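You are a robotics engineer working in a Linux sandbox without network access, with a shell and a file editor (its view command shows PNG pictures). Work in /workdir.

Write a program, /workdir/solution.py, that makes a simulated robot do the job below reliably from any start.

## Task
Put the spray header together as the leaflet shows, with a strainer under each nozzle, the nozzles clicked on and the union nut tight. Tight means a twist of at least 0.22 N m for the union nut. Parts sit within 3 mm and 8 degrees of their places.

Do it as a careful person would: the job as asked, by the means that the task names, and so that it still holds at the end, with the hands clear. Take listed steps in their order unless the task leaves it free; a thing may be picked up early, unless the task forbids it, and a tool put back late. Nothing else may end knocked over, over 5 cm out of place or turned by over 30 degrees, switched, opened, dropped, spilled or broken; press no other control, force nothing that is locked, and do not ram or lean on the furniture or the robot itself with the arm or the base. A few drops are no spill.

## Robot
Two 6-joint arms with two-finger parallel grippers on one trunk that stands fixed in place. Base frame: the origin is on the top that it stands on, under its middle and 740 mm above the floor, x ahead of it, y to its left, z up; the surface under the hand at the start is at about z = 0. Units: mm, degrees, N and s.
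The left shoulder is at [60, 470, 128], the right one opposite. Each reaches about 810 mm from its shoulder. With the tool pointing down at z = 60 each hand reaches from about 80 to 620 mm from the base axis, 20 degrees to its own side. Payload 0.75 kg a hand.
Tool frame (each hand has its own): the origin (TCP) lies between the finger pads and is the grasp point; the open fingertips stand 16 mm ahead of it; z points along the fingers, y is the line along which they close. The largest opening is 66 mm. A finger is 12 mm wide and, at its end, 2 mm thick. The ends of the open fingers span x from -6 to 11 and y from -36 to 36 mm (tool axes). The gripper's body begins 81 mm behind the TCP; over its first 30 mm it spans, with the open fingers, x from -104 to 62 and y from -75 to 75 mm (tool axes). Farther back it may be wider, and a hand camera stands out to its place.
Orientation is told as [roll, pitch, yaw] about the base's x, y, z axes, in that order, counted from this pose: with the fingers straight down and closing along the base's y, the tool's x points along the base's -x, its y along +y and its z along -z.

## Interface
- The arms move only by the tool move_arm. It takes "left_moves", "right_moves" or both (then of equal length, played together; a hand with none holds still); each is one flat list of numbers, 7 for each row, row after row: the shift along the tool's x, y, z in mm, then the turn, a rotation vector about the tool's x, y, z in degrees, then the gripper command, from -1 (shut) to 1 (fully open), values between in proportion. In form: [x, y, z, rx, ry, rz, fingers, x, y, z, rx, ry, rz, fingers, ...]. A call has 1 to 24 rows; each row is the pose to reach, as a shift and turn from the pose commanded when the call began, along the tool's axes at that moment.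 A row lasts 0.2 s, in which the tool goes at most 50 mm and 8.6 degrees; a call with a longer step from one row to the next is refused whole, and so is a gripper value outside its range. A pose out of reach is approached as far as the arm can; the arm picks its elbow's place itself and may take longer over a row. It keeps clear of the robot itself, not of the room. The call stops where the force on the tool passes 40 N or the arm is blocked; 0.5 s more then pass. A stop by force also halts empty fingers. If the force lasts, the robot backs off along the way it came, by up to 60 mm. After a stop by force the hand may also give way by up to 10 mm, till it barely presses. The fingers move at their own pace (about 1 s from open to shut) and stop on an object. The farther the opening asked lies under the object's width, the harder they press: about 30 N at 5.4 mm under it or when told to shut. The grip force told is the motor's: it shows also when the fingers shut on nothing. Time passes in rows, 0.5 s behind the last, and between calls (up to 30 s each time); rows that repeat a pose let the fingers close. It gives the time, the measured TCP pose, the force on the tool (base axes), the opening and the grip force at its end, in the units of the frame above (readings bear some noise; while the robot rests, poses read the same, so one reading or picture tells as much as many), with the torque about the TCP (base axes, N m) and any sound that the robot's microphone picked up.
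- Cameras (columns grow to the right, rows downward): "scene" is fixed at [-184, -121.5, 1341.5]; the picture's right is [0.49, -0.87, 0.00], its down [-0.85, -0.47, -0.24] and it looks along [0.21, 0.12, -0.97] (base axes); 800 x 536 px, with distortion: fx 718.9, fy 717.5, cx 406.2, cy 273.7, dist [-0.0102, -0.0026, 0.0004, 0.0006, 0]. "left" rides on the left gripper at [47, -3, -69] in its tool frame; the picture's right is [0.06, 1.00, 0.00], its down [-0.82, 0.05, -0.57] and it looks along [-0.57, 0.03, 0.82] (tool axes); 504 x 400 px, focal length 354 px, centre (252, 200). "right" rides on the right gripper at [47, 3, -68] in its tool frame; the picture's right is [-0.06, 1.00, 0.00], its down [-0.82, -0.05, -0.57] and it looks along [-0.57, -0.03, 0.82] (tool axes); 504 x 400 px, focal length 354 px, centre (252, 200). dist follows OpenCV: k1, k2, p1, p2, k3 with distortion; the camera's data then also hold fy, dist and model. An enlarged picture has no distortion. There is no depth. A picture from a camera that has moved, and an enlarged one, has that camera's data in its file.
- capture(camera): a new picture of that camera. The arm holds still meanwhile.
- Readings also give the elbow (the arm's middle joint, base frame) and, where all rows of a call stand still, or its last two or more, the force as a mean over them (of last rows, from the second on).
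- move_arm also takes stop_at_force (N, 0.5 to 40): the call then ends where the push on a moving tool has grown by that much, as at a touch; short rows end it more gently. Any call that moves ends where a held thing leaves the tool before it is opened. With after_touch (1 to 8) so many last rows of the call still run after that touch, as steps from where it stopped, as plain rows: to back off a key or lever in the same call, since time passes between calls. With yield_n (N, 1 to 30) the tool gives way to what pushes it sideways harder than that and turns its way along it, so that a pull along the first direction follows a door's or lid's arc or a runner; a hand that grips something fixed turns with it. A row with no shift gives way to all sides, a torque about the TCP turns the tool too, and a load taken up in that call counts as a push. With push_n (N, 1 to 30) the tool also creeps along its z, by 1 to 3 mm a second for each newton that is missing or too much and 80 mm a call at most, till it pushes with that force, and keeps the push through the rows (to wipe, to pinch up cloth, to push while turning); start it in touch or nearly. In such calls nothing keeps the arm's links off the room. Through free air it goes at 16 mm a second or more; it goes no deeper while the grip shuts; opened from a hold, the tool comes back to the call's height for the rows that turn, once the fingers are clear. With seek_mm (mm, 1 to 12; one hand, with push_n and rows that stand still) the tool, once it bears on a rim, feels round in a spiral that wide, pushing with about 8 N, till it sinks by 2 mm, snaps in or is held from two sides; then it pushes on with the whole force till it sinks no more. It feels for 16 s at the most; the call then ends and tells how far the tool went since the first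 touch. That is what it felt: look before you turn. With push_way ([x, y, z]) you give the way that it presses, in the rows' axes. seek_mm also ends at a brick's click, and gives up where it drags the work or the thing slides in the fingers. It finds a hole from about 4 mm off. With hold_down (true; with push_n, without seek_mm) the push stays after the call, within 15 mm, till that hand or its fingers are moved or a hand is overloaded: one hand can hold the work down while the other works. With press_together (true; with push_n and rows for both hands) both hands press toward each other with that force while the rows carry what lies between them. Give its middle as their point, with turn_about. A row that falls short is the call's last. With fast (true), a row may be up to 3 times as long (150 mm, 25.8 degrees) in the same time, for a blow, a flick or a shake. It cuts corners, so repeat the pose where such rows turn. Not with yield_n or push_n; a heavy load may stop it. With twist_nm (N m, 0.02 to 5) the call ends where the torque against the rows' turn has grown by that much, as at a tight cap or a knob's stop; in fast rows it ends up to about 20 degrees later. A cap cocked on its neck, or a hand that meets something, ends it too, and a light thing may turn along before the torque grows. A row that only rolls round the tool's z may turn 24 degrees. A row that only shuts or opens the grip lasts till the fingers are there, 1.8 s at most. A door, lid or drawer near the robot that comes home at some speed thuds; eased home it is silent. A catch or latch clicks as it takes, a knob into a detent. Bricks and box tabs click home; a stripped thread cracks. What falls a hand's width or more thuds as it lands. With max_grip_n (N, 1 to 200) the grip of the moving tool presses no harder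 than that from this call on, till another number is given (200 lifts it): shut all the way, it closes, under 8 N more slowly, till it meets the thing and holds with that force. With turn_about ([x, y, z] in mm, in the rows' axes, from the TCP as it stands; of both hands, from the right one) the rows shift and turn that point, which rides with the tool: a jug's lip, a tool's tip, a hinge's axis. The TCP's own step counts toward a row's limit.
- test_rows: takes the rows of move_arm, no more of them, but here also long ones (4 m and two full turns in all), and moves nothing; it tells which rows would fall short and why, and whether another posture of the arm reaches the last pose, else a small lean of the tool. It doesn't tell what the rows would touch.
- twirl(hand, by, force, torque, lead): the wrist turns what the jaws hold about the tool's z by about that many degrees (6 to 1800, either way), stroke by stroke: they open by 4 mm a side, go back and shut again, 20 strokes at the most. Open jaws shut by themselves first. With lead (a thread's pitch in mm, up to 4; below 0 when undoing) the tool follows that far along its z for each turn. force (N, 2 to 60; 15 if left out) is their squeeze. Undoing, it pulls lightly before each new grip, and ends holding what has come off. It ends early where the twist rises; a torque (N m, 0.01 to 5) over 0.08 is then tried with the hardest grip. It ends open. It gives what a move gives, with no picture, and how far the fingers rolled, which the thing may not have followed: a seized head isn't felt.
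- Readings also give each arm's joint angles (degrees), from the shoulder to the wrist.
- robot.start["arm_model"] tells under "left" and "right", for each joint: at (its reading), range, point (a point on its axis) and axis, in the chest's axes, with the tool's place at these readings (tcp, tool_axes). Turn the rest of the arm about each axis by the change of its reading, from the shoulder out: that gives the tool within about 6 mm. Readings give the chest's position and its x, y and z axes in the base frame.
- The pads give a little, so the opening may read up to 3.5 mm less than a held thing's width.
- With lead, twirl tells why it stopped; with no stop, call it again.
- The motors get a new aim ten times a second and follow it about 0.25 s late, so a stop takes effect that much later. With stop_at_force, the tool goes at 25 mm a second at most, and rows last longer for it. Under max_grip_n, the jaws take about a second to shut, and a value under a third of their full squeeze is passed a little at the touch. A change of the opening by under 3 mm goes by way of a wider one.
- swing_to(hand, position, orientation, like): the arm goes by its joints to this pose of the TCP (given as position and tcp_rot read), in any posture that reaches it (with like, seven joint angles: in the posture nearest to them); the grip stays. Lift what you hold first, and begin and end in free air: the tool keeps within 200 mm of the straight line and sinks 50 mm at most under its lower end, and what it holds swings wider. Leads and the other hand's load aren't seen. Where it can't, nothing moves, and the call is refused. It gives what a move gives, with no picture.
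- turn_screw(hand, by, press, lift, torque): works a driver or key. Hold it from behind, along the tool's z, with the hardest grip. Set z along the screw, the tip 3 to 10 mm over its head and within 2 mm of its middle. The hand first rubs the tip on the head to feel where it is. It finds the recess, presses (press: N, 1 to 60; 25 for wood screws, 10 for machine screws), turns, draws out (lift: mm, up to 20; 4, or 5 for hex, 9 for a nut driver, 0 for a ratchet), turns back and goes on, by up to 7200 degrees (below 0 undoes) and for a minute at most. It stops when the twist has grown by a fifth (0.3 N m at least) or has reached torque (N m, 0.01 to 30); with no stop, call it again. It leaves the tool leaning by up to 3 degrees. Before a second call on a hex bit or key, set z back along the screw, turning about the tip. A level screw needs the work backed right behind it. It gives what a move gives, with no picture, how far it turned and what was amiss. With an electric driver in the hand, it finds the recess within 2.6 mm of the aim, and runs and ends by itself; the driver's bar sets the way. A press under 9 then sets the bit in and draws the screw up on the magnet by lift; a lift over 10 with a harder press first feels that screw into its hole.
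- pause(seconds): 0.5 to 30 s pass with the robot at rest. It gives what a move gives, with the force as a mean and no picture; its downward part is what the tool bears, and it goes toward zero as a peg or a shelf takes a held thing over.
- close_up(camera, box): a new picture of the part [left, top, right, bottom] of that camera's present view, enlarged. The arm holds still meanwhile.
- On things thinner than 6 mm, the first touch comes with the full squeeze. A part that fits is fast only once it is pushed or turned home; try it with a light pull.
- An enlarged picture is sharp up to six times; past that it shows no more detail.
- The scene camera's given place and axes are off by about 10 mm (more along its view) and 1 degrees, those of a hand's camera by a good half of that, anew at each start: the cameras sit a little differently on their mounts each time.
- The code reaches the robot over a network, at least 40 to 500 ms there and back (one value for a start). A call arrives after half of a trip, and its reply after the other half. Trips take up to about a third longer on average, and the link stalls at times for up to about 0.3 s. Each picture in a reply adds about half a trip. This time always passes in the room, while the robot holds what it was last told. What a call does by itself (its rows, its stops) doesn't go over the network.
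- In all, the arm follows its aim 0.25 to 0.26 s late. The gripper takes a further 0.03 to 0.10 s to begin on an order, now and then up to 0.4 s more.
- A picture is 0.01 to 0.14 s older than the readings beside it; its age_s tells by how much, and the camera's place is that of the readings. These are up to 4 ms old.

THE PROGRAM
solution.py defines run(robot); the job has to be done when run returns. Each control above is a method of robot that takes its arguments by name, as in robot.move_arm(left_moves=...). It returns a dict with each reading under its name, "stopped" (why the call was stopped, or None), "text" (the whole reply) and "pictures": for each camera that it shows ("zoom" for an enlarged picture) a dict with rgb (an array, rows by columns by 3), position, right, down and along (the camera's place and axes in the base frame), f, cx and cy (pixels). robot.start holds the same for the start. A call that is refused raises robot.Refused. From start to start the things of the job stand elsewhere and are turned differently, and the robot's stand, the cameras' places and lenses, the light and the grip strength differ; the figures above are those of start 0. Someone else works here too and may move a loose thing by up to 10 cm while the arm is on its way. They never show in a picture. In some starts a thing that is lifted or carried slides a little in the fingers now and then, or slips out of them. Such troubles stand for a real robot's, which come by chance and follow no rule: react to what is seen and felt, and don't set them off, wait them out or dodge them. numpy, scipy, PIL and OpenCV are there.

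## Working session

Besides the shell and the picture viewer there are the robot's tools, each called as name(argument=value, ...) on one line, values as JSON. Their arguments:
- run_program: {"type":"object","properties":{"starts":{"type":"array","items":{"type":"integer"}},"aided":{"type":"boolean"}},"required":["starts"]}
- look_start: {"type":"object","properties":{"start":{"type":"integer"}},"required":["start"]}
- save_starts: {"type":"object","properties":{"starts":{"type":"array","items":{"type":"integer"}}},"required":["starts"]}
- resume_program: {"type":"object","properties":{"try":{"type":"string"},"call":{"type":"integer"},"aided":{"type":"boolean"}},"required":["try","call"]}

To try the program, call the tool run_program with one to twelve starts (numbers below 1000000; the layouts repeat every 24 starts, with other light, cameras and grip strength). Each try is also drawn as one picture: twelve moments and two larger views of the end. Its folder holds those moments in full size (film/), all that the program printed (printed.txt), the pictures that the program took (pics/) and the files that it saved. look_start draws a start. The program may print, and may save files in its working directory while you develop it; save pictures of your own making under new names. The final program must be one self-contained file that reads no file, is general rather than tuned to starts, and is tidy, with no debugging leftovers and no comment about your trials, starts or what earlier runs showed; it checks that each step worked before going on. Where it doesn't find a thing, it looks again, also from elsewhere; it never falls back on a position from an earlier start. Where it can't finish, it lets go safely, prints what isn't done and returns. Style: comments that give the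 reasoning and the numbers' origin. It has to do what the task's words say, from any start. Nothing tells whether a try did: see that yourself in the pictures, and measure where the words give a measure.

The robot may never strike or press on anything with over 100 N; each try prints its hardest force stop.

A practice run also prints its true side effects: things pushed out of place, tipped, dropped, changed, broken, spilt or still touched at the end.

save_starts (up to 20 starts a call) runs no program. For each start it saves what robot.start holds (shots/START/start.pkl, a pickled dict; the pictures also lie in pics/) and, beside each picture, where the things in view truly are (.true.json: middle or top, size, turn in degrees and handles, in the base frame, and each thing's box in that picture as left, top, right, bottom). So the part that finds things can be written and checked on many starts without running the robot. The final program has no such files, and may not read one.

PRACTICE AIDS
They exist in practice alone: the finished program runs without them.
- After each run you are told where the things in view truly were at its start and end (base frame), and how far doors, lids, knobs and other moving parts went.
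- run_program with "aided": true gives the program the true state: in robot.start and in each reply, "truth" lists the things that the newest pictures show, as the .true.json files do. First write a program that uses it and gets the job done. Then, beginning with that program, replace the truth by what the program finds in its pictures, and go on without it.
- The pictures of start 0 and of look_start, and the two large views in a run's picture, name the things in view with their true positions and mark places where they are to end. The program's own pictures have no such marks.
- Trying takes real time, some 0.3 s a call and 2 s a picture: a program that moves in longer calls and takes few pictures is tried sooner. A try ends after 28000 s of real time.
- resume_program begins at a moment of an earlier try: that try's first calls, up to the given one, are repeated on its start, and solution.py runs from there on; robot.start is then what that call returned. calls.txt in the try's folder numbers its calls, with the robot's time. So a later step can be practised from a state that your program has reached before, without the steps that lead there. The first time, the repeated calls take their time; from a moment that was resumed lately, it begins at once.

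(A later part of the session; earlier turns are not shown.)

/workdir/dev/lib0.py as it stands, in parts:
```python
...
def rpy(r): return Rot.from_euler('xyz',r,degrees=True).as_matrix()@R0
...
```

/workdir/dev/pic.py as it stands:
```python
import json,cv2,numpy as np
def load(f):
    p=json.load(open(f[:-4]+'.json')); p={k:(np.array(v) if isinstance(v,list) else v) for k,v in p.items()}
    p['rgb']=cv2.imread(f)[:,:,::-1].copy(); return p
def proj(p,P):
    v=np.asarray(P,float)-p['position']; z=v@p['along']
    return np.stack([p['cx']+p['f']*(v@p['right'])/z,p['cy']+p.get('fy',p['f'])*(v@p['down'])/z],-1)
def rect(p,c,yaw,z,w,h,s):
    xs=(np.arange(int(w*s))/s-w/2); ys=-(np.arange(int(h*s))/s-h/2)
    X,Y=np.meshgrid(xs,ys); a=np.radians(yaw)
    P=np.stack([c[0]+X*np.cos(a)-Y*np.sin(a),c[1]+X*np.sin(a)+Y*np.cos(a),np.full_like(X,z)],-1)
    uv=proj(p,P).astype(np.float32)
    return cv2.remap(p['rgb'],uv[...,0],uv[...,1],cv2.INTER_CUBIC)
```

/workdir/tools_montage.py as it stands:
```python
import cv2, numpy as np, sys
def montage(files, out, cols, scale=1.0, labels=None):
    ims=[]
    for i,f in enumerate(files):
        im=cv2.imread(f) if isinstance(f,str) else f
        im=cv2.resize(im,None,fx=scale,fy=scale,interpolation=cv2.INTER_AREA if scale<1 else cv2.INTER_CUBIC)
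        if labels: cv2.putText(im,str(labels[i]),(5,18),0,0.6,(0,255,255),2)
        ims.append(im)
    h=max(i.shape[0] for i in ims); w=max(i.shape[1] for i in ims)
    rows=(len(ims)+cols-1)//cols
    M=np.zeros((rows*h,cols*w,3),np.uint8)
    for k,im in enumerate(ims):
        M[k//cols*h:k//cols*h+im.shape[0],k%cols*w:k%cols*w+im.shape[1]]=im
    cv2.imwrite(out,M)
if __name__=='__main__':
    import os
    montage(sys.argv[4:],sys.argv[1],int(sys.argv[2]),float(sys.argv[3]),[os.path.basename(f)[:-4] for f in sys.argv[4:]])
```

run_program(starts=[0,3], aided=true)

```text
start 0: the program ran to its end; ended at 180 s after 214 calls; force stops 0; side effects: none; picture: runs/007_start0/film.png
truly, at the start (base frame, mm): spray header middle [203.0, 62.0, 20.0], turned -108.0 degrees; jet strainer middle [61.0, 302.0, 16.0], turned 111.0 degrees; jet strainer middle [103.0, 318.0, 16.0], turned 111.0 degrees; jet strainer middle [144.0, 333.0, 16.0], turned 111.0 degrees; jet strainer middle [185.0, 349.0, 16.0], turned 111.0 degrees; jet strainer middle [77.0, 261.0, 16.0], turned 111.0 degrees; jet strainer middle [118.0, 277.0, 16.0], turned 111.0 degrees; jet strainer middle [159.0, 292.0, 16.0], turned 111.0 degrees; jet strainer middle [200.0, 308.0, 16.0], turned 111.0 degrees; flow restrictor middle [337.0, 173.0, 14.0], turned 127.0 degrees; sealing washer middle [336.0, 129.0, 4.0], turned 87.0 degrees; hose tail middle [352.0, 63.0, 22.0], turned 94.0 degrees; red nozzle middle [148.0, -133.0, 17.0], turned 99.0 degrees; blue nozzle middle [88.0, -191.0, 17.0], turned 85.0 degrees; blue nozzle middle [33.0, -217.0, 17.0], turned 105.0 degrees; red nozzle middle [223.0, -139.0, 17.0], turned 76.0 degrees
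truly, at the end (base frame, mm): spray header middle [203.0, 62.0, 20.0], turned -108.0 degrees; jet strainer middle [61.0, 302.0, 16.0], turned 111.0 degrees; jet strainer middle [103.0, 318.0, 16.0], turned 111.0 degrees; jet strainer middle [144.0, 333.0, 16.0], turned 111.0 degrees; jet strainer middle [185.0, 349.0, 16.0], turned 111.0 degrees; jet strainer middle [77.0, 261.0, 16.0], turned 111.0 degrees; jet strainer middle [118.0, 277.0, 16.0], turned 111.0 degrees; jet strainer middle [159.0, 292.0, 16.0], turned 111.0 degrees; jet strainer middle [200.0, 308.0, 16.0], turned 111.0 degrees; flow restrictor middle [337.0, 173.0, 14.0], turned 127.0 degrees; sealing washer middle [336.0, 129.0, 4.0], turned 87.0 degrees; hose tail middle [352.0, 63.0, 22.0], turned 94.0 degrees; red nozzle middle [148.0, -133.0, 17.0], turned 99.0 degrees; blue nozzle middle [88.0, -191.0, 17.0], turned 85.0 degrees; blue nozzle middle [33.0, -217.0, 17.0], turned 105.0 degrees; red nozzle middle [223.0, -139.0, 17.0], turned 76.0 degrees
 0.1 None
58  67.1 [159.1, 20.4, 120.2] [-2.4, 0.7, -63.1] F [-2.2, 8.0, -1.1] M [-0.14, -0.09, -0.03] w 65.9 0.1 None
121  107.4 [172.8, 30.9, 107.7] [-0.4, 3.7, 95.7] F [-1.5, -11.4, -2.2] M [0.22, 0.05, 0.01] w 66.2 0.0 None
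123  109.5 [195.0, 5.1, 149.5] [-1.9, 1.1, 48.0] F [4.3, 14.2, 0.5] M [0.16, -0.01, 0.01] w 66.2 0.0 None
125  110.8 [148.3, 5.3, 193.9] [2.3, -0.3, 69.4] F [-0.1, 1.8, -4.9] M [0.24, -0.12, 0.03] w 66.2 0.0 None
127  113.1 [191.6, 1.8, 187.1] [4.3, 1.8, 6.7] F [4.9, 12.4, 4.0] M [-0.26, 0.01, 0.03] w 66.2 0.1 None
129  115.6 [189.5, 34.2, 110.4] [0.9, -2.1, 77.2] F [-2.0, -7.4, 0.7] M [-0.21, 0.12, -0.01] w 66.2 0.1 None
131  116.9 [194.3, -28.9, 164.3] [-5.2, 5.9, 70.7] F [2.7, 11.7, 0.2] M [0.18, 0.02, 0.0] w 66.2 0.0 None
133  118.8 [147.1, -28.5, 108.1] [-1.1, 5.7, 25.2] F [2.8, 11.9, -0.6] M [-0.25, 0.02, 0.07] w 66.2 0.2 None
135  120.0 [219.9, -66.2, 101.0] [-4.3, 1.3, 45.1] F [3.2, 11.2, -0.7] M [-0.23, 0.14, -0.05] w 66.2 0.0 None
137  122.1 [191.9, -25.2, 123.6] [2.0, 1.2, 98.8] F [-2.5, -8.7, -1.1] M [0.14, -0.1, 0.04] w 66.2 0.0 None
139  125.6 [179.0, -42.3, 127.0] [-4.7, -1.0, -5.9] F [1.8, 8.7, -1.7] M [0.26, -0.08, 0.01] w 66.2 0.1 None
141  127.7 [147.2, -57.5, 111.1] [-0.8, 4.7, 45.3] F [2.1, 10.7, -0.1] M [-0.18, -0.05, -0.01] w 66.2 0.1 None
143  129.8 [194.1, -100.8, 179.0] [-4.8, 5.2, 100.2] F [1.5, 5.3, -1.5] M [0.28, -0.02, 0.0] w 66.2 0.0 None
145  132.1 [209.1, 7.4, 107.2] [-1.7, 4.0, 46.6] F [-2.6, -9.0, -1.0] M [0.1, -0.09, -0.01] w 66.2 0.1 None
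147  134.0 [145.4, -40.7, 183.5] [-4.9, -4.3, 6.7] F [1.7, 10.1, 1.4] M [0.28, 0.04, -0.01] w 66.2 0.0 None
149  135.1 [159.8, -43.7, 168.6] [-4.8, 2.9, 6.9] F [-0.8, -3.2, 1.0] M [0.03, -0.03, -0.03] w 66.2 0.1 None
151  137.3 [162.2, -40.4, 83.9] [0.4, 4.5, -49.4] F [2.6, 10.3, 0.0] M [-0.22, 0.11, 0.01] w 66.2 0.0 None
153  140.2 [153.4, 52.3, 156.1] [-0.2, 0.3, 31.8] F [-2.8, -13.8, -4.0] M [0.16, -0.1, -0.03] w 66.2 0.1 None
155  142.7 [248.5, 6.6, 170.7] [-0.8, 1.5, 100.0] F [4.0, 9.1, -0.7] M [0.21, -0.13, -0.01] w 66.2 0.1 None
157  147.2 [194.5, 25.1, 131.8] [1.7, 0.9, -48.7] F [2.2, 7.2, -1.6] M [0.09, 0.04, -0.03] w 66.2 0.1 None
159  151.4 [166.6, -68.2, 111.8] [5.5, -6.2, 92.2] F [3.9, 9.8, 0.5] M [-0.19, 0.0, 0.03] w 66.2 0.1 None
161  152.5 [198.4, -87.2, 154.6] [-4.4, -4.9, 100.0] F [0.6, 1.0, -4.2] M [0.25, -0.03, -0.02] w 66.2 0.0 None
163  154.1 [172.3, 35.2, 188.6] [-3.3, 2.5, 72.0] F [-3.3, -15.0, -5.3] M [0.17, -0.08, 0.01] w 66.2 0.1 None

start 3: the program ran to its end; ended at 197 s after 213 calls; force stops 0; side effects: none; picture: runs/007_start3/film.png
truly, at the start (base frame, mm): spray header middle [199.0, 21.0, 20.0], turned -100.0 degrees; jet strainer middle [214.0, 309.0, 16.0], turned 109.0 degrees; jet strainer middle [255.0, 323.0, 16.0], turned 109.0 degrees; jet strainer middle [297.0, 337.0, 16.0], turned 109.0 degrees; jet strainer middle [339.0, 352.0, 16.0], turned 109.0 degrees; jet strainer middle [228.0, 267.0, 16.0], turned 109.0 degrees; jet strainer middle [270.0, 282.0, 16.0], turned 109.0 degrees; jet strainer middle [311.0, 296.0, 16.0], turned 109.0 degrees; jet strainer middle [353.0, 310.0, 16.0], turned 109.0 degrees; flow restrictor middle [309.0, 117.0, 14.0], turned 93.0 degrees; sealing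 washer middle [338.0, 73.0, 4.0], turned 89.0 degrees; hose tail middle [341.0, 14.0, 22.0], turned 64.0 degrees; red nozzle middle [76.0, -61.0, 17.0], turned 60.0 degrees; blue nozzle middle [219.0, -229.0, 17.0], turned 93.0 degrees; blue nozzle middle [164.0, -165.0, 17.0], turned 64.0 degrees; red nozzle middle [228.0, -183.0, 17.0], turned 92.0 degrees
truly, at the end (base frame, mm): spray header middle [199.0, 21.0, 20.0], turned -100.0 degrees; jet strainer middle [214.0, 309.0, 16.0], turned 109.0 degrees; jet strainer middle [255.0, 323.0, 16.0], turned 109.0 degrees; jet strainer middle [297.0, 337.0, 16.0], turned 109.0 degrees; jet strainer middle [339.0, 352.0, 16.0], turned 109.0 degrees; jet strainer middle [228.0, 267.0, 16.0], turned 109.0 degrees; jet strainer middle [270.0, 282.0, 16.0], turned 109.0 degrees; jet strainer middle [311.0, 296.0, 16.0], turned 109.0 degrees; jet strainer middle [353.0, 310.0, 16.0], turned 109.0 degrees; flow restrictor middle [309.0, 117.0, 14.0], turned 93.0 degrees; sealing washer middle [338.0, 73.0, 4.0], turned 89.0 degrees; hose tail middle [341.0, 14.0, 22.0], turned 64.0 degrees; red nozzle middle [76.0, -61.0, 17.0], turned 60.0 degrees; blue nozzle middle [219.0, -229.0, 17.0], turned 93.0 degrees; blue nozzle middle [164.0, -165.0, 17.0], turned 64.0 degrees; red nozzle middle [228.0, -183.0, 17.0], turned 92.0 degrees
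.0 0.0 None
57  75.8 [195.4, 54.2, 151.1] [2.7, -0.2, 47.9] F [0.3, -2.2, -4.3] M [-0.19, -0.06, 0.03] w 66.0 0.1 None
120  118.9 [169.9, -12.4, 106.8] [-0.2, 3.9, 94.9] F [-2.1, -8.8, -2.0] M [0.2, 0.0, -0.01] w 65.9 0.2 None
122  120.2 [183.8, 49.6, 144.2] [4.9, -1.0, 92.9] F [-3.3, -11.9, -3.6] M [0.19, -0.13, -0.02] w 65.9 0.0 None
124  123.9 [152.5, 10.2, 100.9] [-2.7, 5.8, -26.9] F [2.7, 12.7, 0.1] M [-0.22, 0.06, 0.03] w 65.9 0.1 None
126  127.1 [187.6, 34.3, 156.2] [-0.7, 4.2, 61.5] F [-4.0, -14.1, -4.5] M [0.27, -0.01, 0.01] w 65.9 0.1 None
128  128.9 [184.0, -20.9, 119.7] [-6.9, 0.5, 26.6] F [3.9, 12.2, 0.4] M [-0.2, 0.12, -0.03] w 65.9 0.0 None
130  130.0 [197.5, -54.6, 172.7] [-3.3, 4.4, 32.5] F [3.1, 8.0, -0.5] M [0.16, -0.13, 0.02] w 65.9 0.0 None
132  132.0 [147.0, -81.4, 199.4] [4.4, 1.5, 72.5] F [3.0, 9.7, 2.9] M [-0.26, -0.05, 0.01] w 65.9 0.1 None
134  133.4 [144.3, -75.5, 160.4] [4.1, 0.1, 50.2] F [0.8, 1.6, 3.4] M [-0.19, 0.12, 0.01] w 65.9 0.1 None
136  135.0 [205.6, 41.0, 150.1] [3.5, -2.7, 63.9] F [-4.0, -10.5, -3.3] M [0.19, 0.03, -0.02] w 65.9 0.1 None
138  136.3 [205.0, 30.5, 91.6] [1.9, 0.7, 82.6] F [0.5, 1.3, 3.2] M [-0.18, 0.14, -0.01] w 65.9 0.0 None
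140  137.5 [171.4, 46.6, 100.2] [-4.7, -2.6, 96.0] F [1.4, 13.9, 0.1] M [-0.2, 0.14, -0.03] w 65.9 0.0 None
142  141.8 [150.7, 52.6, 137.2] [5.4, 3.2, -45.5] F [2.5, 13.0, 1.5] M [-0.19, 0.12, 0.05] w 65.9 0.0 None
144  144.2 [150.1, -15.4, 98.1] [-2.5, -3.0, 14.3] F [1.9, 11.6, -0.2] M [-0.2, 0.05, -0.06] w 65.9 0.0 None
146  145.6 [139.2, -76.0, 172.9] [1.9, -5.6, 2.4] F [1.5, 8.4, 0.1] M [0.25, 0.04, 0.03] w 65.9 0.3 None
148  147.6 [175.6, 43.4, 108.1] [-5.6, -5.4, 50.7] F [-2.0, -12.0, -1.8] M [0.26, -0.06, 0.02] w 65.9 0.0 None
150  150.9 [149.1, 23.6, 126.8] [-3.4, -6.4, -34.0] F [1.3, 7.7, -1.4] M [0.08, -0.05, 0.06] w 65.9 0.0 None
152  152.3 [217.9, -68.7, 98.9] [3.3, -1.5, -57.0] F [2.8, 8.3, -0.5] M [-0.1, 0.01, 0.01] w 65.9 0.1 None
154  153.9 [140.3, 7.4, 132.2] [0.1, -4.6, -32.3] F [-2.1, -8.6, -2.0] M [0.22, 0.06, 0.0] w 65.9 0.0 None
156  157.8 [232.4, 31.7, 98.1] [-0.5, -4.3, 92.3] F [-2.7, -10.7, -1.5] M [0.17, -0.17, 0.02] w 65.9 0.0 None
158  162.2 [164.2, -77.9, 86.5] [1.1, 5.0, -50.3] F [2.7, 8.6, -1.0] M [-0.22, 0.08, -0.01] w 65.9 0.1 None
160  165.2 [146.1, 10.8, 156.7] [-0.2, 0.2, 30.9] F [-1.3, -10.9, -3.3] M [0.24, 0.04, -0.04] w 65.9 0.0 None
162  167.8 [244.7, -35.1, 170.5] [-0.3, 1.9, 100.3] F [0.0, 1.6, -4.4] M [0.23, -0.04, 0.01] w 65.9 0.0 None
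```

```bash
cd /workdir; ls runs; d=$(ls -d runs/* | tail -1); python3 tools_montage.py tmp/m0.png 6 0.66 $(ls $d/pics/*left.png | tail -n +2 | head -30)
```

```text
002_start1
004_start4
005_start0
006_start0
007_start0
007_start3
```

View /workdir/tmp/m0.png

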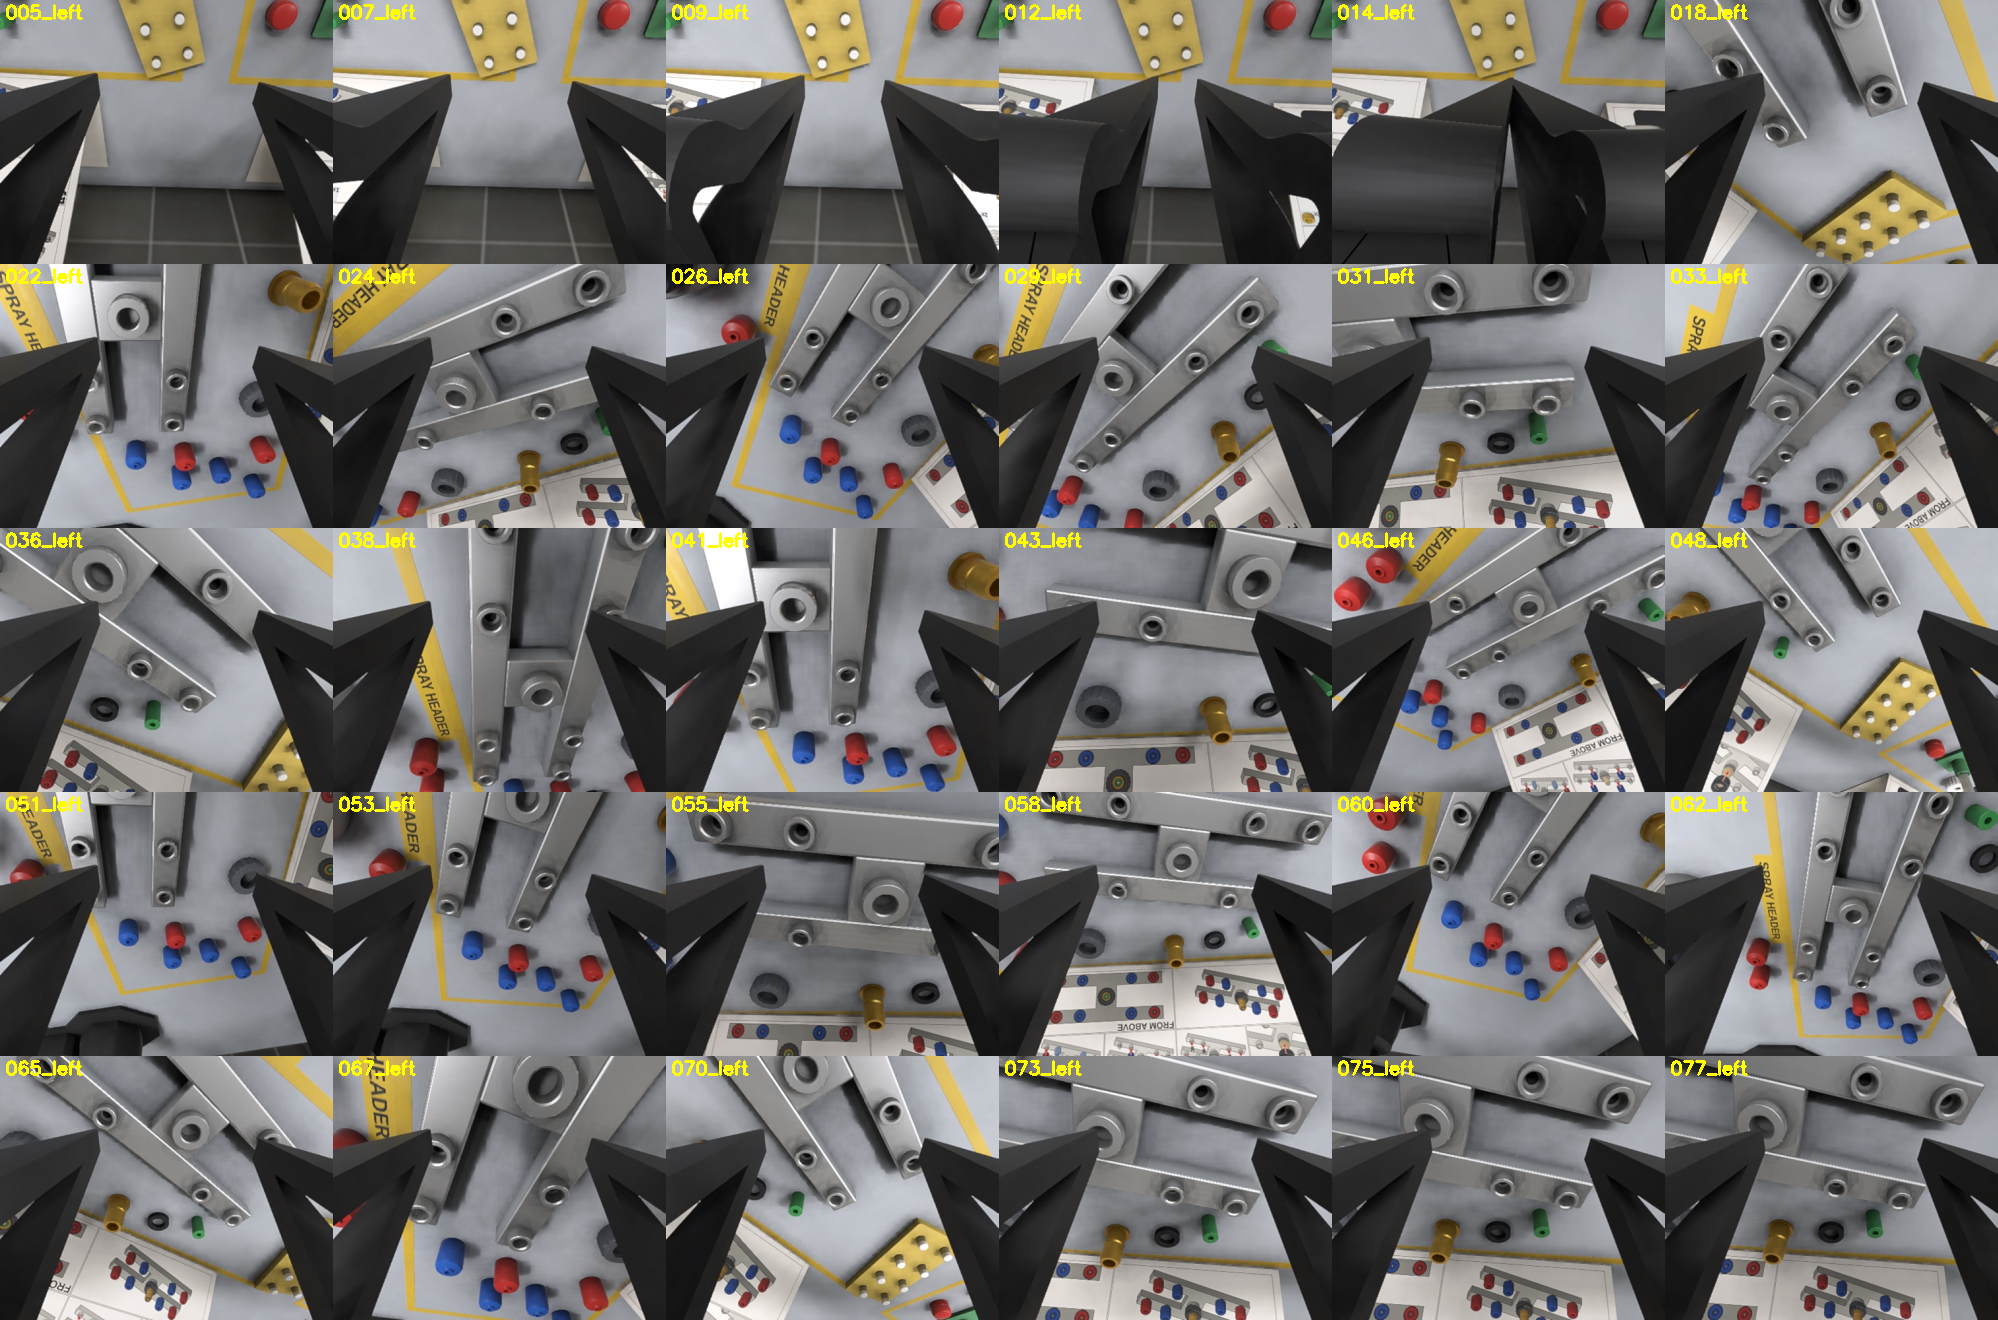

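```bash
cd /workdir; cat > dev/fit1.py <<'E'
import sys,glob,pickle,json; sys.path.insert(0,'dev')
from pic import *; from kin import *
from scipy import ndimage as ndi
from scipy.optimize import least_squares
np.set_printoptions(precision=2,suppress=True,linewidth=200)
def camR(p):
    A=np.array([p['right'],p['down'],p['along']]).T; u,_,v=np.linalg.svd(A); return u@v
def orient(gray,c,sig=0.7):
    g=cv2.GaussianBlur(gray,(0,0),sig); gx=cv2.Sobel(g,cv2.CV_32F,1,0,ksize=3)/8; gy=cv2.Sobel(g,cv2.CV_32F,0,1,ksize=3)/8
    d=gx*gx+gy*gy+c*c
    return (gx*gx-gy*gy)/d,2*gx*gy/d
def ringT(radii,s):
    n=int(max(radii)*s)+3; y,x=np.mgrid[-n:n+1,-n:n+1]; r=np.hypot(x,y)+1e-6
    w=sum(np.exp(-0.5*((r-q*s)/0.8)**2) for q in radii); w/=w.sum()
    return (w*(x*x-y*y)/r**2).astype('f4'),(w*2*x*y/r**2).astype('f4')
def ringmap(p,c,z,half,radii,s=3.):
    im=rect(p,c,0,z,2*half,2*half,s); g=np.log(cv2.cvtColor(im,cv2.COLOR_RGB2GRAY).astype('f4')+20)
    a,b=orient(g,0.015); A,B=ringT(radii,s)
    return cv2.filter2D(a,-1,A)+cv2.filter2D(b,-1,B)
G=dict(a=62.,b=118.,w=42.,hp=34.)
def feats(G): return np.array([[x,y,G['hp']] for y in(-G['w'],G['w']) for x in(-G['b'],-G['a'],G['a'],G['b'])]+[[0,0,40.]])
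def detect(p,Hc,Hyaw,mask):
    R=Rot.from_euler('z',Hyaw,degrees=True).as_matrix(); out=[]
    for i,f in enumerate(feats(G)):
        P=R@f+np.r_[Hc,0]; u=proj(p,P)
        if not(-20<u[0]<524 and -20<u[1]<420) or (P-p['position'])@p['along']<20: continue
        best=(0,)
        for dz in(-12,-6,0,6,12):
            m=ringmap(p,P,P[2]+dz,42,(6.6,7.5,9.7) if i<8 else (8.6,9.5,15.8))
            m=m[48:-48,48:-48]; k=np.unravel_index(m.argmax(),m.shape)
            if m[k]>best[0]: best=(m[k],np.array([P[0]+(k[1]+48)/3-42,P[1]-(k[0]+48)/3+42,P[2]+dz]))
        if best[0]>0.33:
            u=proj(p,best[1]).round().astype(int)
            if 12<u[0]<492 and 12<u[1]<388 and not mask[u[1],u[0]]: out.append((i,best[0],best[1]))
    return out
if __name__=='__main__':
  for run in sys.argv[1:]:
    L=pickle.load(open(run+'/log.pkl','rb'))
    H=[t for t in L[0][2]['truth'] if t['name']=='spray header'][0]
    V=[]
    for h in('left','right'):
        fs=sorted(glob.glob(f'{run}/pics/*_{h}.png'))[1:]
        caps=[n for n,l in enumerate(L) if l[0]=='capture' and l[1]['camera']==h]
        assert len(fs)==len(caps)
        st=np.array([cv2.imread(f,0) for f in fs[5:27]]); mask=np.percentile(st,85,axis=0)<75
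        mask=cv2.dilate(mask.astype('u1'),np.ones((9,9)))>0
        for f,n in list(zip(fs,caps))[5:]:
            p=load(f); d=detect(p,H['centre'][:2],H['yaw'],mask)
            R=Rot.from_euler('z',H['yaw'],degrees=True).as_matrix()
            print(f[-14:],[(i,round(float(s),2),(P-R@feats(G)[i]-np.r_[H['centre'][:2],0]).round().tolist()) for i,s,P in d])
            V.append(dict(f=f,h=h,rd=L[n-1][2],det=[(i,s,proj(p,P)) for i,s,P in d],mask=mask))
    pickle.dump((V,H,L[0][2]),open(run+'/det.pkl','wb'))
E
python3 dev/fit1.py runs/007_start0 runs/007_start3 | awk 'NR%5==0' | cut -c1-260
```

```text
s/028_left.png [(1, 0.83, [4.0, 5.0, -6.0]), (4, 0.5, [6.0, -1.0, -6.0]), (5, 0.75, [4.0, -2.0, -12.0]), (6, 0.63, [-6.0, -1.0, -12.0]), (8, 0.67, [-1.0, 5.0, -6.0])]
s/040_left.png [(2, 0.75, [10.0, 4.0, 0.0]), (3, 0.78, [9.0, 5.0, -6.0]), (4, 0.61, [26.0, 9.0, -6.0]), (5, 0.69, [21.0, 6.0, -6.0]), (6, 0.76, [12.0, 2.0, -6.0]), (7, 0.73, [11.0, 2.0, -12.0]), (8, 0.66, [9.0, -4.0, 6.0])]
s/053_left.png [(3, 0.75, [2.0, 6.0, -6.0]), (6, 0.73, [4.0, -0.0, -6.0]), (7, 0.73, [0.0, -2.0, -12.0])]
s/065_left.png [(6, 0.77, [5.0, 0.0, 0.0]), (7, 0.68, [2.0, 1.0, -6.0])]
s/077_left.png [(1, 0.78, [7.0, 3.0, 0.0]), (4, 0.73, [14.0, -1.0, -6.0]), (5, 0.74, [14.0, -3.0, -12.0])]
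s/088_left.png [(1, 0.77, [7.0, 2.0, 0.0]), (4, 0.7, [16.0, -2.0, -6.0]), (5, 0.76, [16.0, -4.0, -12.0])]
s/099_left.png [(1, 0.76, [7.0, 1.0, 0.0]), (4, 0.65, [15.0, -3.0, -6.0]), (5, 0.74, [6.0, -3.0, 0.0])]
s/110_left.png [(1, 0.77, [7.0, 2.0, 0.0]), (4, 0.72, [15.0, -2.0, -6.0]), (5, 0.75, [9.0, -3.0, -6.0])]
s/120_left.png [(1, 0.77, [7.0, 1.0, 0.0]), (4, 0.64, [16.0, -2.0, -6.0]), (5, 0.72, [10.0, -3.0, -6.0])]
/146_right.png [(1, 0.72, [-3.0, 16.0, -12.0]), (6, 0.8, [-7.0, 7.0, 0.0]), (7, 0.78, [-7.0, 8.0, 0.0]), (8, 0.79, [-6.0, 6.0, 0.0])]
/158_right.png [(0, 0.69, [-12.0, 21.0, -6.0]), (1, 0.79, [-14.0, 26.0, -12.0]), (2, 0.86, [-14.0, 9.0, 0.0]), (3, 0.77, [-12.0, 7.0, 6.0]), (4, 0.64, [-8.0, 20.0, -12.0]), (5, 0.78, [-10.0, 17.0, -12.0]), (6, 0.74, [-14.0, 8.0, -6.0]), (8, 0.7, [-12.0, 5.0, 0
/169_right.png [(2, 0.77, [-7.0, 4.0, 0.0]), (6, 0.69, [-5.0, 4.0, -12.0]), (7, 0.73, [-8.0, 4.0, -6.0]), (8, 0.7, [-6.0, 4.0, -6.0])]
/181_right.png [(2, 0.79, [-2.0, -2.0, 0.0]), (3, 0.7, [-3.0, -1.0, 0.0]), (5, 0.7, [-2.0, -4.0, 0.0]), (6, 0.7, [-4.0, -1.0, 0.0]), (7, 0.68, [-2.0, -7.0, -12.0]), (8, 0.72, [0.0, -3.0, -6.0])]
/193_right.png [(6, 0.7, [3.0, 3.0, -12.0]), (7, 0.69, [-1.0, 3.0, -6.0]), (8, 0.59, [0.0, 2.0, 0.0])]
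/203_right.png [(2, 0.75, [-0.0, 4.0, 0.0]), (6, 0.65, [3.0, 2.0, -12.0])]
/214_right.png [(2, 0.64, [0.0, 4.0, -6.0]), (6, 0.7, [2.0, 2.0, -12.0])]
/224_right.png [(6, 0.68, [2.0, 3.0, -12.0])]
/235_right.png [(6, 0.68, [2.0, 3.0, -12.0])]
s/024_left.png [(0, 0.77, [-2.0, 12.0, 0.0]), (1, 0.74, [1.0, 12.0, -6.0]), (4, 0.44, [20.0, -26.0, 12.0]), (5, 0.71, [-0.0, 15.0, -6.0]), (6, 0.61, [2.0, 19.0, -6.0]), (8, 0.64, [4.0, 12.0, -12.0])]
s/036_left.png [(1, 0.77, [-4.0, 10.0, -6.0]), (4, 0.7, [-9.0, 9.0, 0.0]), (5, 0.73, [-4.0, 12.0, -6.0]), (8, 0.74, [-3.0, 10.0, -6.0])]
s/048_left.png [(0, 0.78, [-8.0, 9.0, 0.0]), (1, 0.77, [-6.0, 11.0, -6.0]), (4, 0.72, [-6.0, 16.0, -12.0]), (5, 0.74, [-6.0, 12.0, -6.0])]
s/060_left.png [(2, 0.76, [3.0, 12.0, -6.0]), (3, 0.73, [3.0, 10.0, -12.0]), (6, 0.7, [3.0, 15.0, -6.0]), (7, 0.7, [4.0, 13.0, -12.0])]
s/073_left.png [(0, 0.76, [-5.0, 11.0, 0.0]), (1, 0.75, [-2.0, 12.0, -6.0]), (4, 0.66, [-8.0, 12.0, 0.0]), (5, 0.71, [-3.0, 14.0, -6.0])]
s/084_left.png [(0, 0.61, [-2.0, 17.0, -12.0]), (1, 0.73, [-1.0, 13.0, -6.0]), (4, 0.65, [0.0, 18.0, -12.0]), (5, 0.74, [-3.0, 15.0, -6.0])]
s/095_left.png [(0, 0.76, [-5.0, 11.0, 0.0]), (1, 0.72, [-2.0, 12.0, -6.0]), (4, 0.65, [0.0, 17.0, -12.0]), (5, 0.71, [-3.0, 15.0, -6.0])]
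s/106_left.png [(0, 0.72, [-5.0, 11.0, 0.0]), (1, 0.77, [-2.0, 13.0, -6.0]), (4, 0.67, [-0.0, 18.0, -12.0]), (5, 0.73, [-3.0, 15.0, -6.0])]
s/116_left.png [(0, 0.76, [-5.0, 11.0, 0.0]), (1, 0.77, [-2.0, 12.0, -6.0]), (4, 0.68, [-0.0, 17.0, -12.0]), (5, 0.69, [-3.0, 14.0, -6.0]), (8, 0.47, [1.0, 12.0, -12.0])]
/142_right.png [(0, 0.52, [9.0, -26.0, -12.0]), (1, 0.78, [11.0, -25.0, -12.0]), (5, 0.69, [12.0, -21.0, -6.0])]
/153_right.png [(1, 0.58, [13.0, 15.0, -12.0]), (3, 0.73, [25.0, 26.0, -12.0]), (5, 0.56, [8.0, 17.0, -6.0]), (6, 0.72, [18.0, -23.0, -12.0]), (7, 0.73, [21.0, -25.0, -6.0])]
/164_right.png [(1, 0.74, [19.0, -18.0, -12.0]), (2, 0.64, [25.0, -21.0, -6.0]), (5, 0.44, [25.0, -14.0, -12.0]), (6, 0.59, [22.0, -12.0, 6.0]), (7, 0.65, [23.0, -9.0, 12.0]), (8, 0.69, [19.0, -14.0, 0.0])]
/176_right.png [(3, 0.7, [18.0, -21.0, -6.0]), (6, 0.75, [15.0, -16.0, -6.0]), (7, 0.68, [22.0, -22.0, -12.0])]
/187_right.png [(1, 0.58, [19.0, 12.0, -12.0]), (3, 0.73, [20.0, 23.0, -12.0]), (5, 0.55, [15.0, 21.0, -12.0]), (8, 0.37, [-12.0, 14.0, 6.0])]
/199_right.png [(2, 0.78, [15.0, -19.0, -6.0]), (3, 0.66, [18.0, -18.0, 0.0]), (6, 0.7, [22.0, -15.0, -12.0]), (8, 0.68, [12.0, -16.0, -12.0])]
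/210_right.png [(1, 0.6, [8.0, -20.0, -12.0]), (2, 0.77, [16.0, -20.0, -6.0]), (3, 0.68, [19.0, -19.0, 0.0]), (6, 0.65, [24.0, -17.0, -12.0]), (8, 0.71, [14.0, -16.0, -12.0])]
/220_right.png [(2, 0.78, [15.0, -19.0, -6.0]), (3, 0.74, [18.0, -18.0, 0.0]), (6, 0.7, [22.0, -14.0, -12.0]), (8, 0.61, [12.0, -15.0, -12.0])]
/231_right.png [(2, 0.76, [16.0, -20.0, -6.0]), (3, 0.72, [19.0, -20.0, 0.0]), (6, 0.69, [18.0, -15.0, -6.0]), (8, 0.72, [13.0, -17.0, -12.0])]
```

```bash
cd /workdir; cat > dev/fit2.py <<'E'
import sys; sys.path.insert(0,'dev')
from fit1 import *
def skew(v): return np.array([[0,-v[2],v[1]],[v[2],0,-v[0]],[-v[1],v[0],0]])
def rv(v): return cv2.Rodrigues(np.asarray(v,float))[0]
def prep(run):
    V,H,S=pickle.load(open(run+'/det.pkl','rb'))
    L=pickle.load(open(run+'/log.pkl','rb'))
    for h in('left','right'):
        K=Kin(S['arm_model'][h],np.array([0,0,128.])); prev=None; sg=np.zeros(6); hist={}
        for name,k,o in L:
            if h+'_joint angles' in o:
                q=np.array(o[h+'_joint angles'])[IDX]
                if prev is not None: sg=np.clip(sg+(q-prev)/0.3,-1,1)
                prev=q; hist[o['time']]=sg.copy()
        for v in V:
            if v['h']!=h: continue
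            p=load(v['f']); v['p']=p; rd=v['rd']
            v['tp']=np.array(rd[h+'_position']); v['tR']=rpy(rd[h+'_tcp_rot'])
            q=K.ik(v['tp'],v['tR'],np.array(rd[h+'_joint angles'])[IDX]); v['q']=q
            pp,R,J=K.fk(q,True); v['J']=J; v['sg']=hist[rd['time']]
            v['cR']=camR(p); v['cp']=p['position']; v['K']=K
            el=np.array(rd[h+'_elbow']); wr=pp-R[:,2]*200; com=pp-R[:,2]*110+R[:,0]*0
            def tq(c,upto): 
                t=np.array([ (J[:3,i]+np.cross(J[3:,i],c-pp))[2]*-1 for i in range(6)])/1000; t[upto:]=0; return t
            v['tau']=9.81*(0.8*tq((el+K.pt[1])/2,2)+0.9*tq((el+wr)/2,3)+1.0*tq(com,6))
    return V,H,S
def campose(v,x):
    dq=np.radians(x[:6]+x[12:18]*v['tau']+x[18:24]*v['sg']+x[30:36]*np.sin(np.radians(v['q']))+x[36:42]*np.cos(np.radians(v['q'])))
    K=v['K']; p0,R0_=K.fk(v['q']); p1,R1=K.fk(v['q']+np.degrees(dq))
    D=R1@R0_.T
    cp=p1+D@(v['cp']-p0)+R1@x[6:9]; cR=D@v['cR']@rv(np.radians(x[9:12]))
    B=rv(np.radians(x[27:30])); o=K.pt[0]
    return B@(cp-o)+o+x[24:27],B@cR,B@(p1-o)+o+x[24:27],B@R1
def fit(V,H,sig,geo=True,verbose=True):
    obs=[[(i,u) for i,s,u in v['det'] if s>0.6] for v in V]
    def res(x,raw=False):
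        g=dict(a=62+x[-4],b=118+x[-3],w=42+x[-2],hp=34+x[-1]); F=feats(g)@rv([0,0,np.radians(H['yaw']+x[-5])]).T+np.r_[np.array(H['centre'][:2])+x[-7:-5],0]
        out=[]
        for v,ob in zip(V,obs):
            cp,cR,_,_=campose(v,x)
            r=[]
            for i,u in ob:
                c=cR.T@(F[i]-cp); r.append((np.array([252,200])+353.8*c[:2]/c[2]-u)*c[2]/353.8)
            out.append(np.array(r).reshape(-1,2))
        if raw: return out
        return np.concatenate(out).ravel()
    act=sig>0
    x=np.zeros(len(sig))
    for sc in (10,2,0.6):
        def f(y):
            x[act]=y; r=res(x); r=np.sign(r)*sc*np.sqrt(np.log1p((r/sc)**2))
            return np.r_[r/0.4,y/sig[act]]
        o=least_squares(f,x[act],max_nfev=8); x[act]=o.x
    r=res(x,True); a=np.abs(np.concatenate(r))
    if verbose:
        print(' med',np.median(a,0),'p90',np.percentile(a,90,axis=0),'cost',round(o.cost))
        for nm,k in (('off',0),('he',6),('comp',12),('bl',18),('base',24),('sin',30),('cos',36)):
            if act[k:k+6].any(): print('   ',nm,x[k:k+6])
        print('    hdr',x[-7:])
    return x,r
if __name__=='__main__':
  for run in sys.argv[1:]:
    V,H,S=prep(run)
    for h in('left','right'):
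        W=[v for v in V if v['h']==h][:34]
        for name in ('off','comp','bl'):
            sig=np.r_[[3]*6,[5]*3,[1]*3,[0]*30,.3,.3,.3,2,2,2,2]
            if name!='off': sig[12:18]=1
            if name=='bl': sig[18:24]=0.5
            print(run,h,name); x,r=fit(W,H,sig)
E
time python3 dev/fit2.py runs/007_start0 runs/007_start3
```

```text
runs/007_start0 left off
 med [0.26 0.33] p90 [0.65 1.19] cost 137
    off [-0.    0.08 -0.05  1.18 -0.69  2.23]
    he [ 3.06  2.9  -4.54 -0.19 -0.35 -0.65]
    hdr [ 0.38 -0.9  -0.46  0.2   0.44 -0.11  1.23]
runs/007_start0 left comp
 med [0.24 0.27] p90 [0.66 0.94] cost 120
    off [-0.09 -0.88  1.98  1.24 -0.44  2.25]
    he [ 2.61  1.44 -1.94 -0.07 -0.09 -0.42]
    comp [ 0.    0.08 -0.49  0.73  1.29 -0.  ]
    hdr [ 0.22 -0.45 -0.44  0.19  0.37 -0.22  1.34]
runs/007_start0 left bl
 med [0.25 0.25] p90 [0.71 0.85] cost 111
    off [-0.12 -0.84  2.03  1.28 -0.44  2.28]
    he [ 2.5   1.47 -1.27 -0.11 -0.13 -0.44]
    comp [ 0.    0.07 -0.5   0.51  1.38 -0.  ]
    bl [-0.01  0.02 -0.01 -0.02  0.04 -0.04]
    hdr [ 0.23 -0.49 -0.41  0.09  0.17 -0.33  1.2 ]
runs/007_start0 right off
 med [0.38 0.35] p90 [1.21 1.06] cost 210
    off [ 1.04  0.18  0.13 -3.48 -0.1   1.06]
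    he [ 7.19 -2.94 -6.46 -0.02 -0.11  0.1 ]
    hdr [-0.31 -0.99 -0.41  0.64  0.92  0.22  1.  ]
runs/007_start0 right comp
 med [0.32 0.3 ] p90 [1.19 0.98] cost 190
    off [ 0.95  1.27  1.48 -3.33  0.25  0.93]
    he [ 8.32 -2.7  -7.83 -0.36 -0.2   0.14]
    comp [ 0.   -0.08 -0.45 -0.45  0.15 -0.  ]
    hdr [-0.19 -0.5  -0.5   0.7   1.14  0.32  1.24]
runs/007_start0 right bl
 med [0.28 0.25] p90 [1.03 1.06] cost 168
    off [ 0.97  1.4   0.88 -3.33  0.28  0.9 ]
    he [ 7.55 -2.85 -7.28 -0.28 -0.17  0.07]
    comp [ 0.   -0.07 -0.35 -1.39  0.16 -0.  ]
    bl [-0.04 -0.02 -0.02 -0.08 -0.   -0.08]
    hdr [-0.13 -0.33 -0.41  0.2   0.36 -0.01  1.31]
runs/007_start3 left off
 med [0.2 0.3] p90 [0.62 0.73] cost 117
    off [ 1.03  0.03  0.11 -1.08 -1.72 -0.59]
    he [-1.93 -4.66 -6.13 -0.38 -0.03  0.37]
    hdr [ 0.12 -0.17 -0.54 -0.14 -0.26 -0.3   1.64]
runs/007_start3 left comp
 med [0.18 0.32] p90 [0.61 0.76] cost 115
    off [ 1.03  0.02  0.74 -1.08 -1.62 -0.47]
    he [-1.74 -4.57 -5.92 -0.41 -0.09  0.41]
    comp [-0.    0.   -0.17  0.39 -0.01 -0.  ]
    hdr [ 0.12 -0.18 -0.5  -0.07 -0.14 -0.25  1.65]
runs/007_start3 left bl
 med [0.18 0.28] p90 [0.52 0.71] cost 107
    off [ 1.05 -0.07  0.98 -1.1  -1.7  -0.52]
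    he [-1.7  -4.37 -6.36 -0.41 -0.1   0.31]
    comp [-0.    0.01 -0.21  0.42  0.14 -0.  ]
    bl [ 0.01 -0.03 -0.03  0.02  0.02  0.02]
    hdr [ 0.1  -0.11 -0.5  -0.05 -0.11 -0.25  1.59]
runs/007_start3 right off
 med [0.19 0.26] p90 [0.59 0.67] cost 131
    off [ 0.35 -0.13 -0.24  3.46 -3.16  1.06]
    he [-0.41 -3.45 -5.16 -0.41  0.06  0.23]
    hdr [ 0.35  0.59  1.54 -0.06  0.   -0.26  1.06]
runs/007_start3 right comp
 med [0.15 0.2 ] p90 [0.53 0.61] cost 116
    off [ 0.29 -1.72  0.97  3.57 -3.32  1.03]
    he [-0.33 -2.29 -2.46 -0.48 -0.2  -0.08]
    comp [-0.    0.12 -0.18  0.53  0.14  0.  ]
    hdr [ 0.26  0.24  1.62 -0.    0.18 -0.19  1.13]
runs/007_start3 right bl
 med [0.13 0.22] p90 [0.49 0.57] cost 113
    off [ 0.32 -1.93  0.99  3.54 -3.4   1.07]
    he [-0.12 -2.04 -2.37 -0.5  -0.27 -0.11]
    comp [ 0.    0.13 -0.16  0.46  0.16  0.  ]
    bl [ 0.01  0.01  0.01 -0.01  0.    0.01]
    hdr [ 0.24  0.18  1.6   0.15  0.5  -0.05  1.12]
real	2m0.027s
user	2m1.270s
sys	0m1.816s
```

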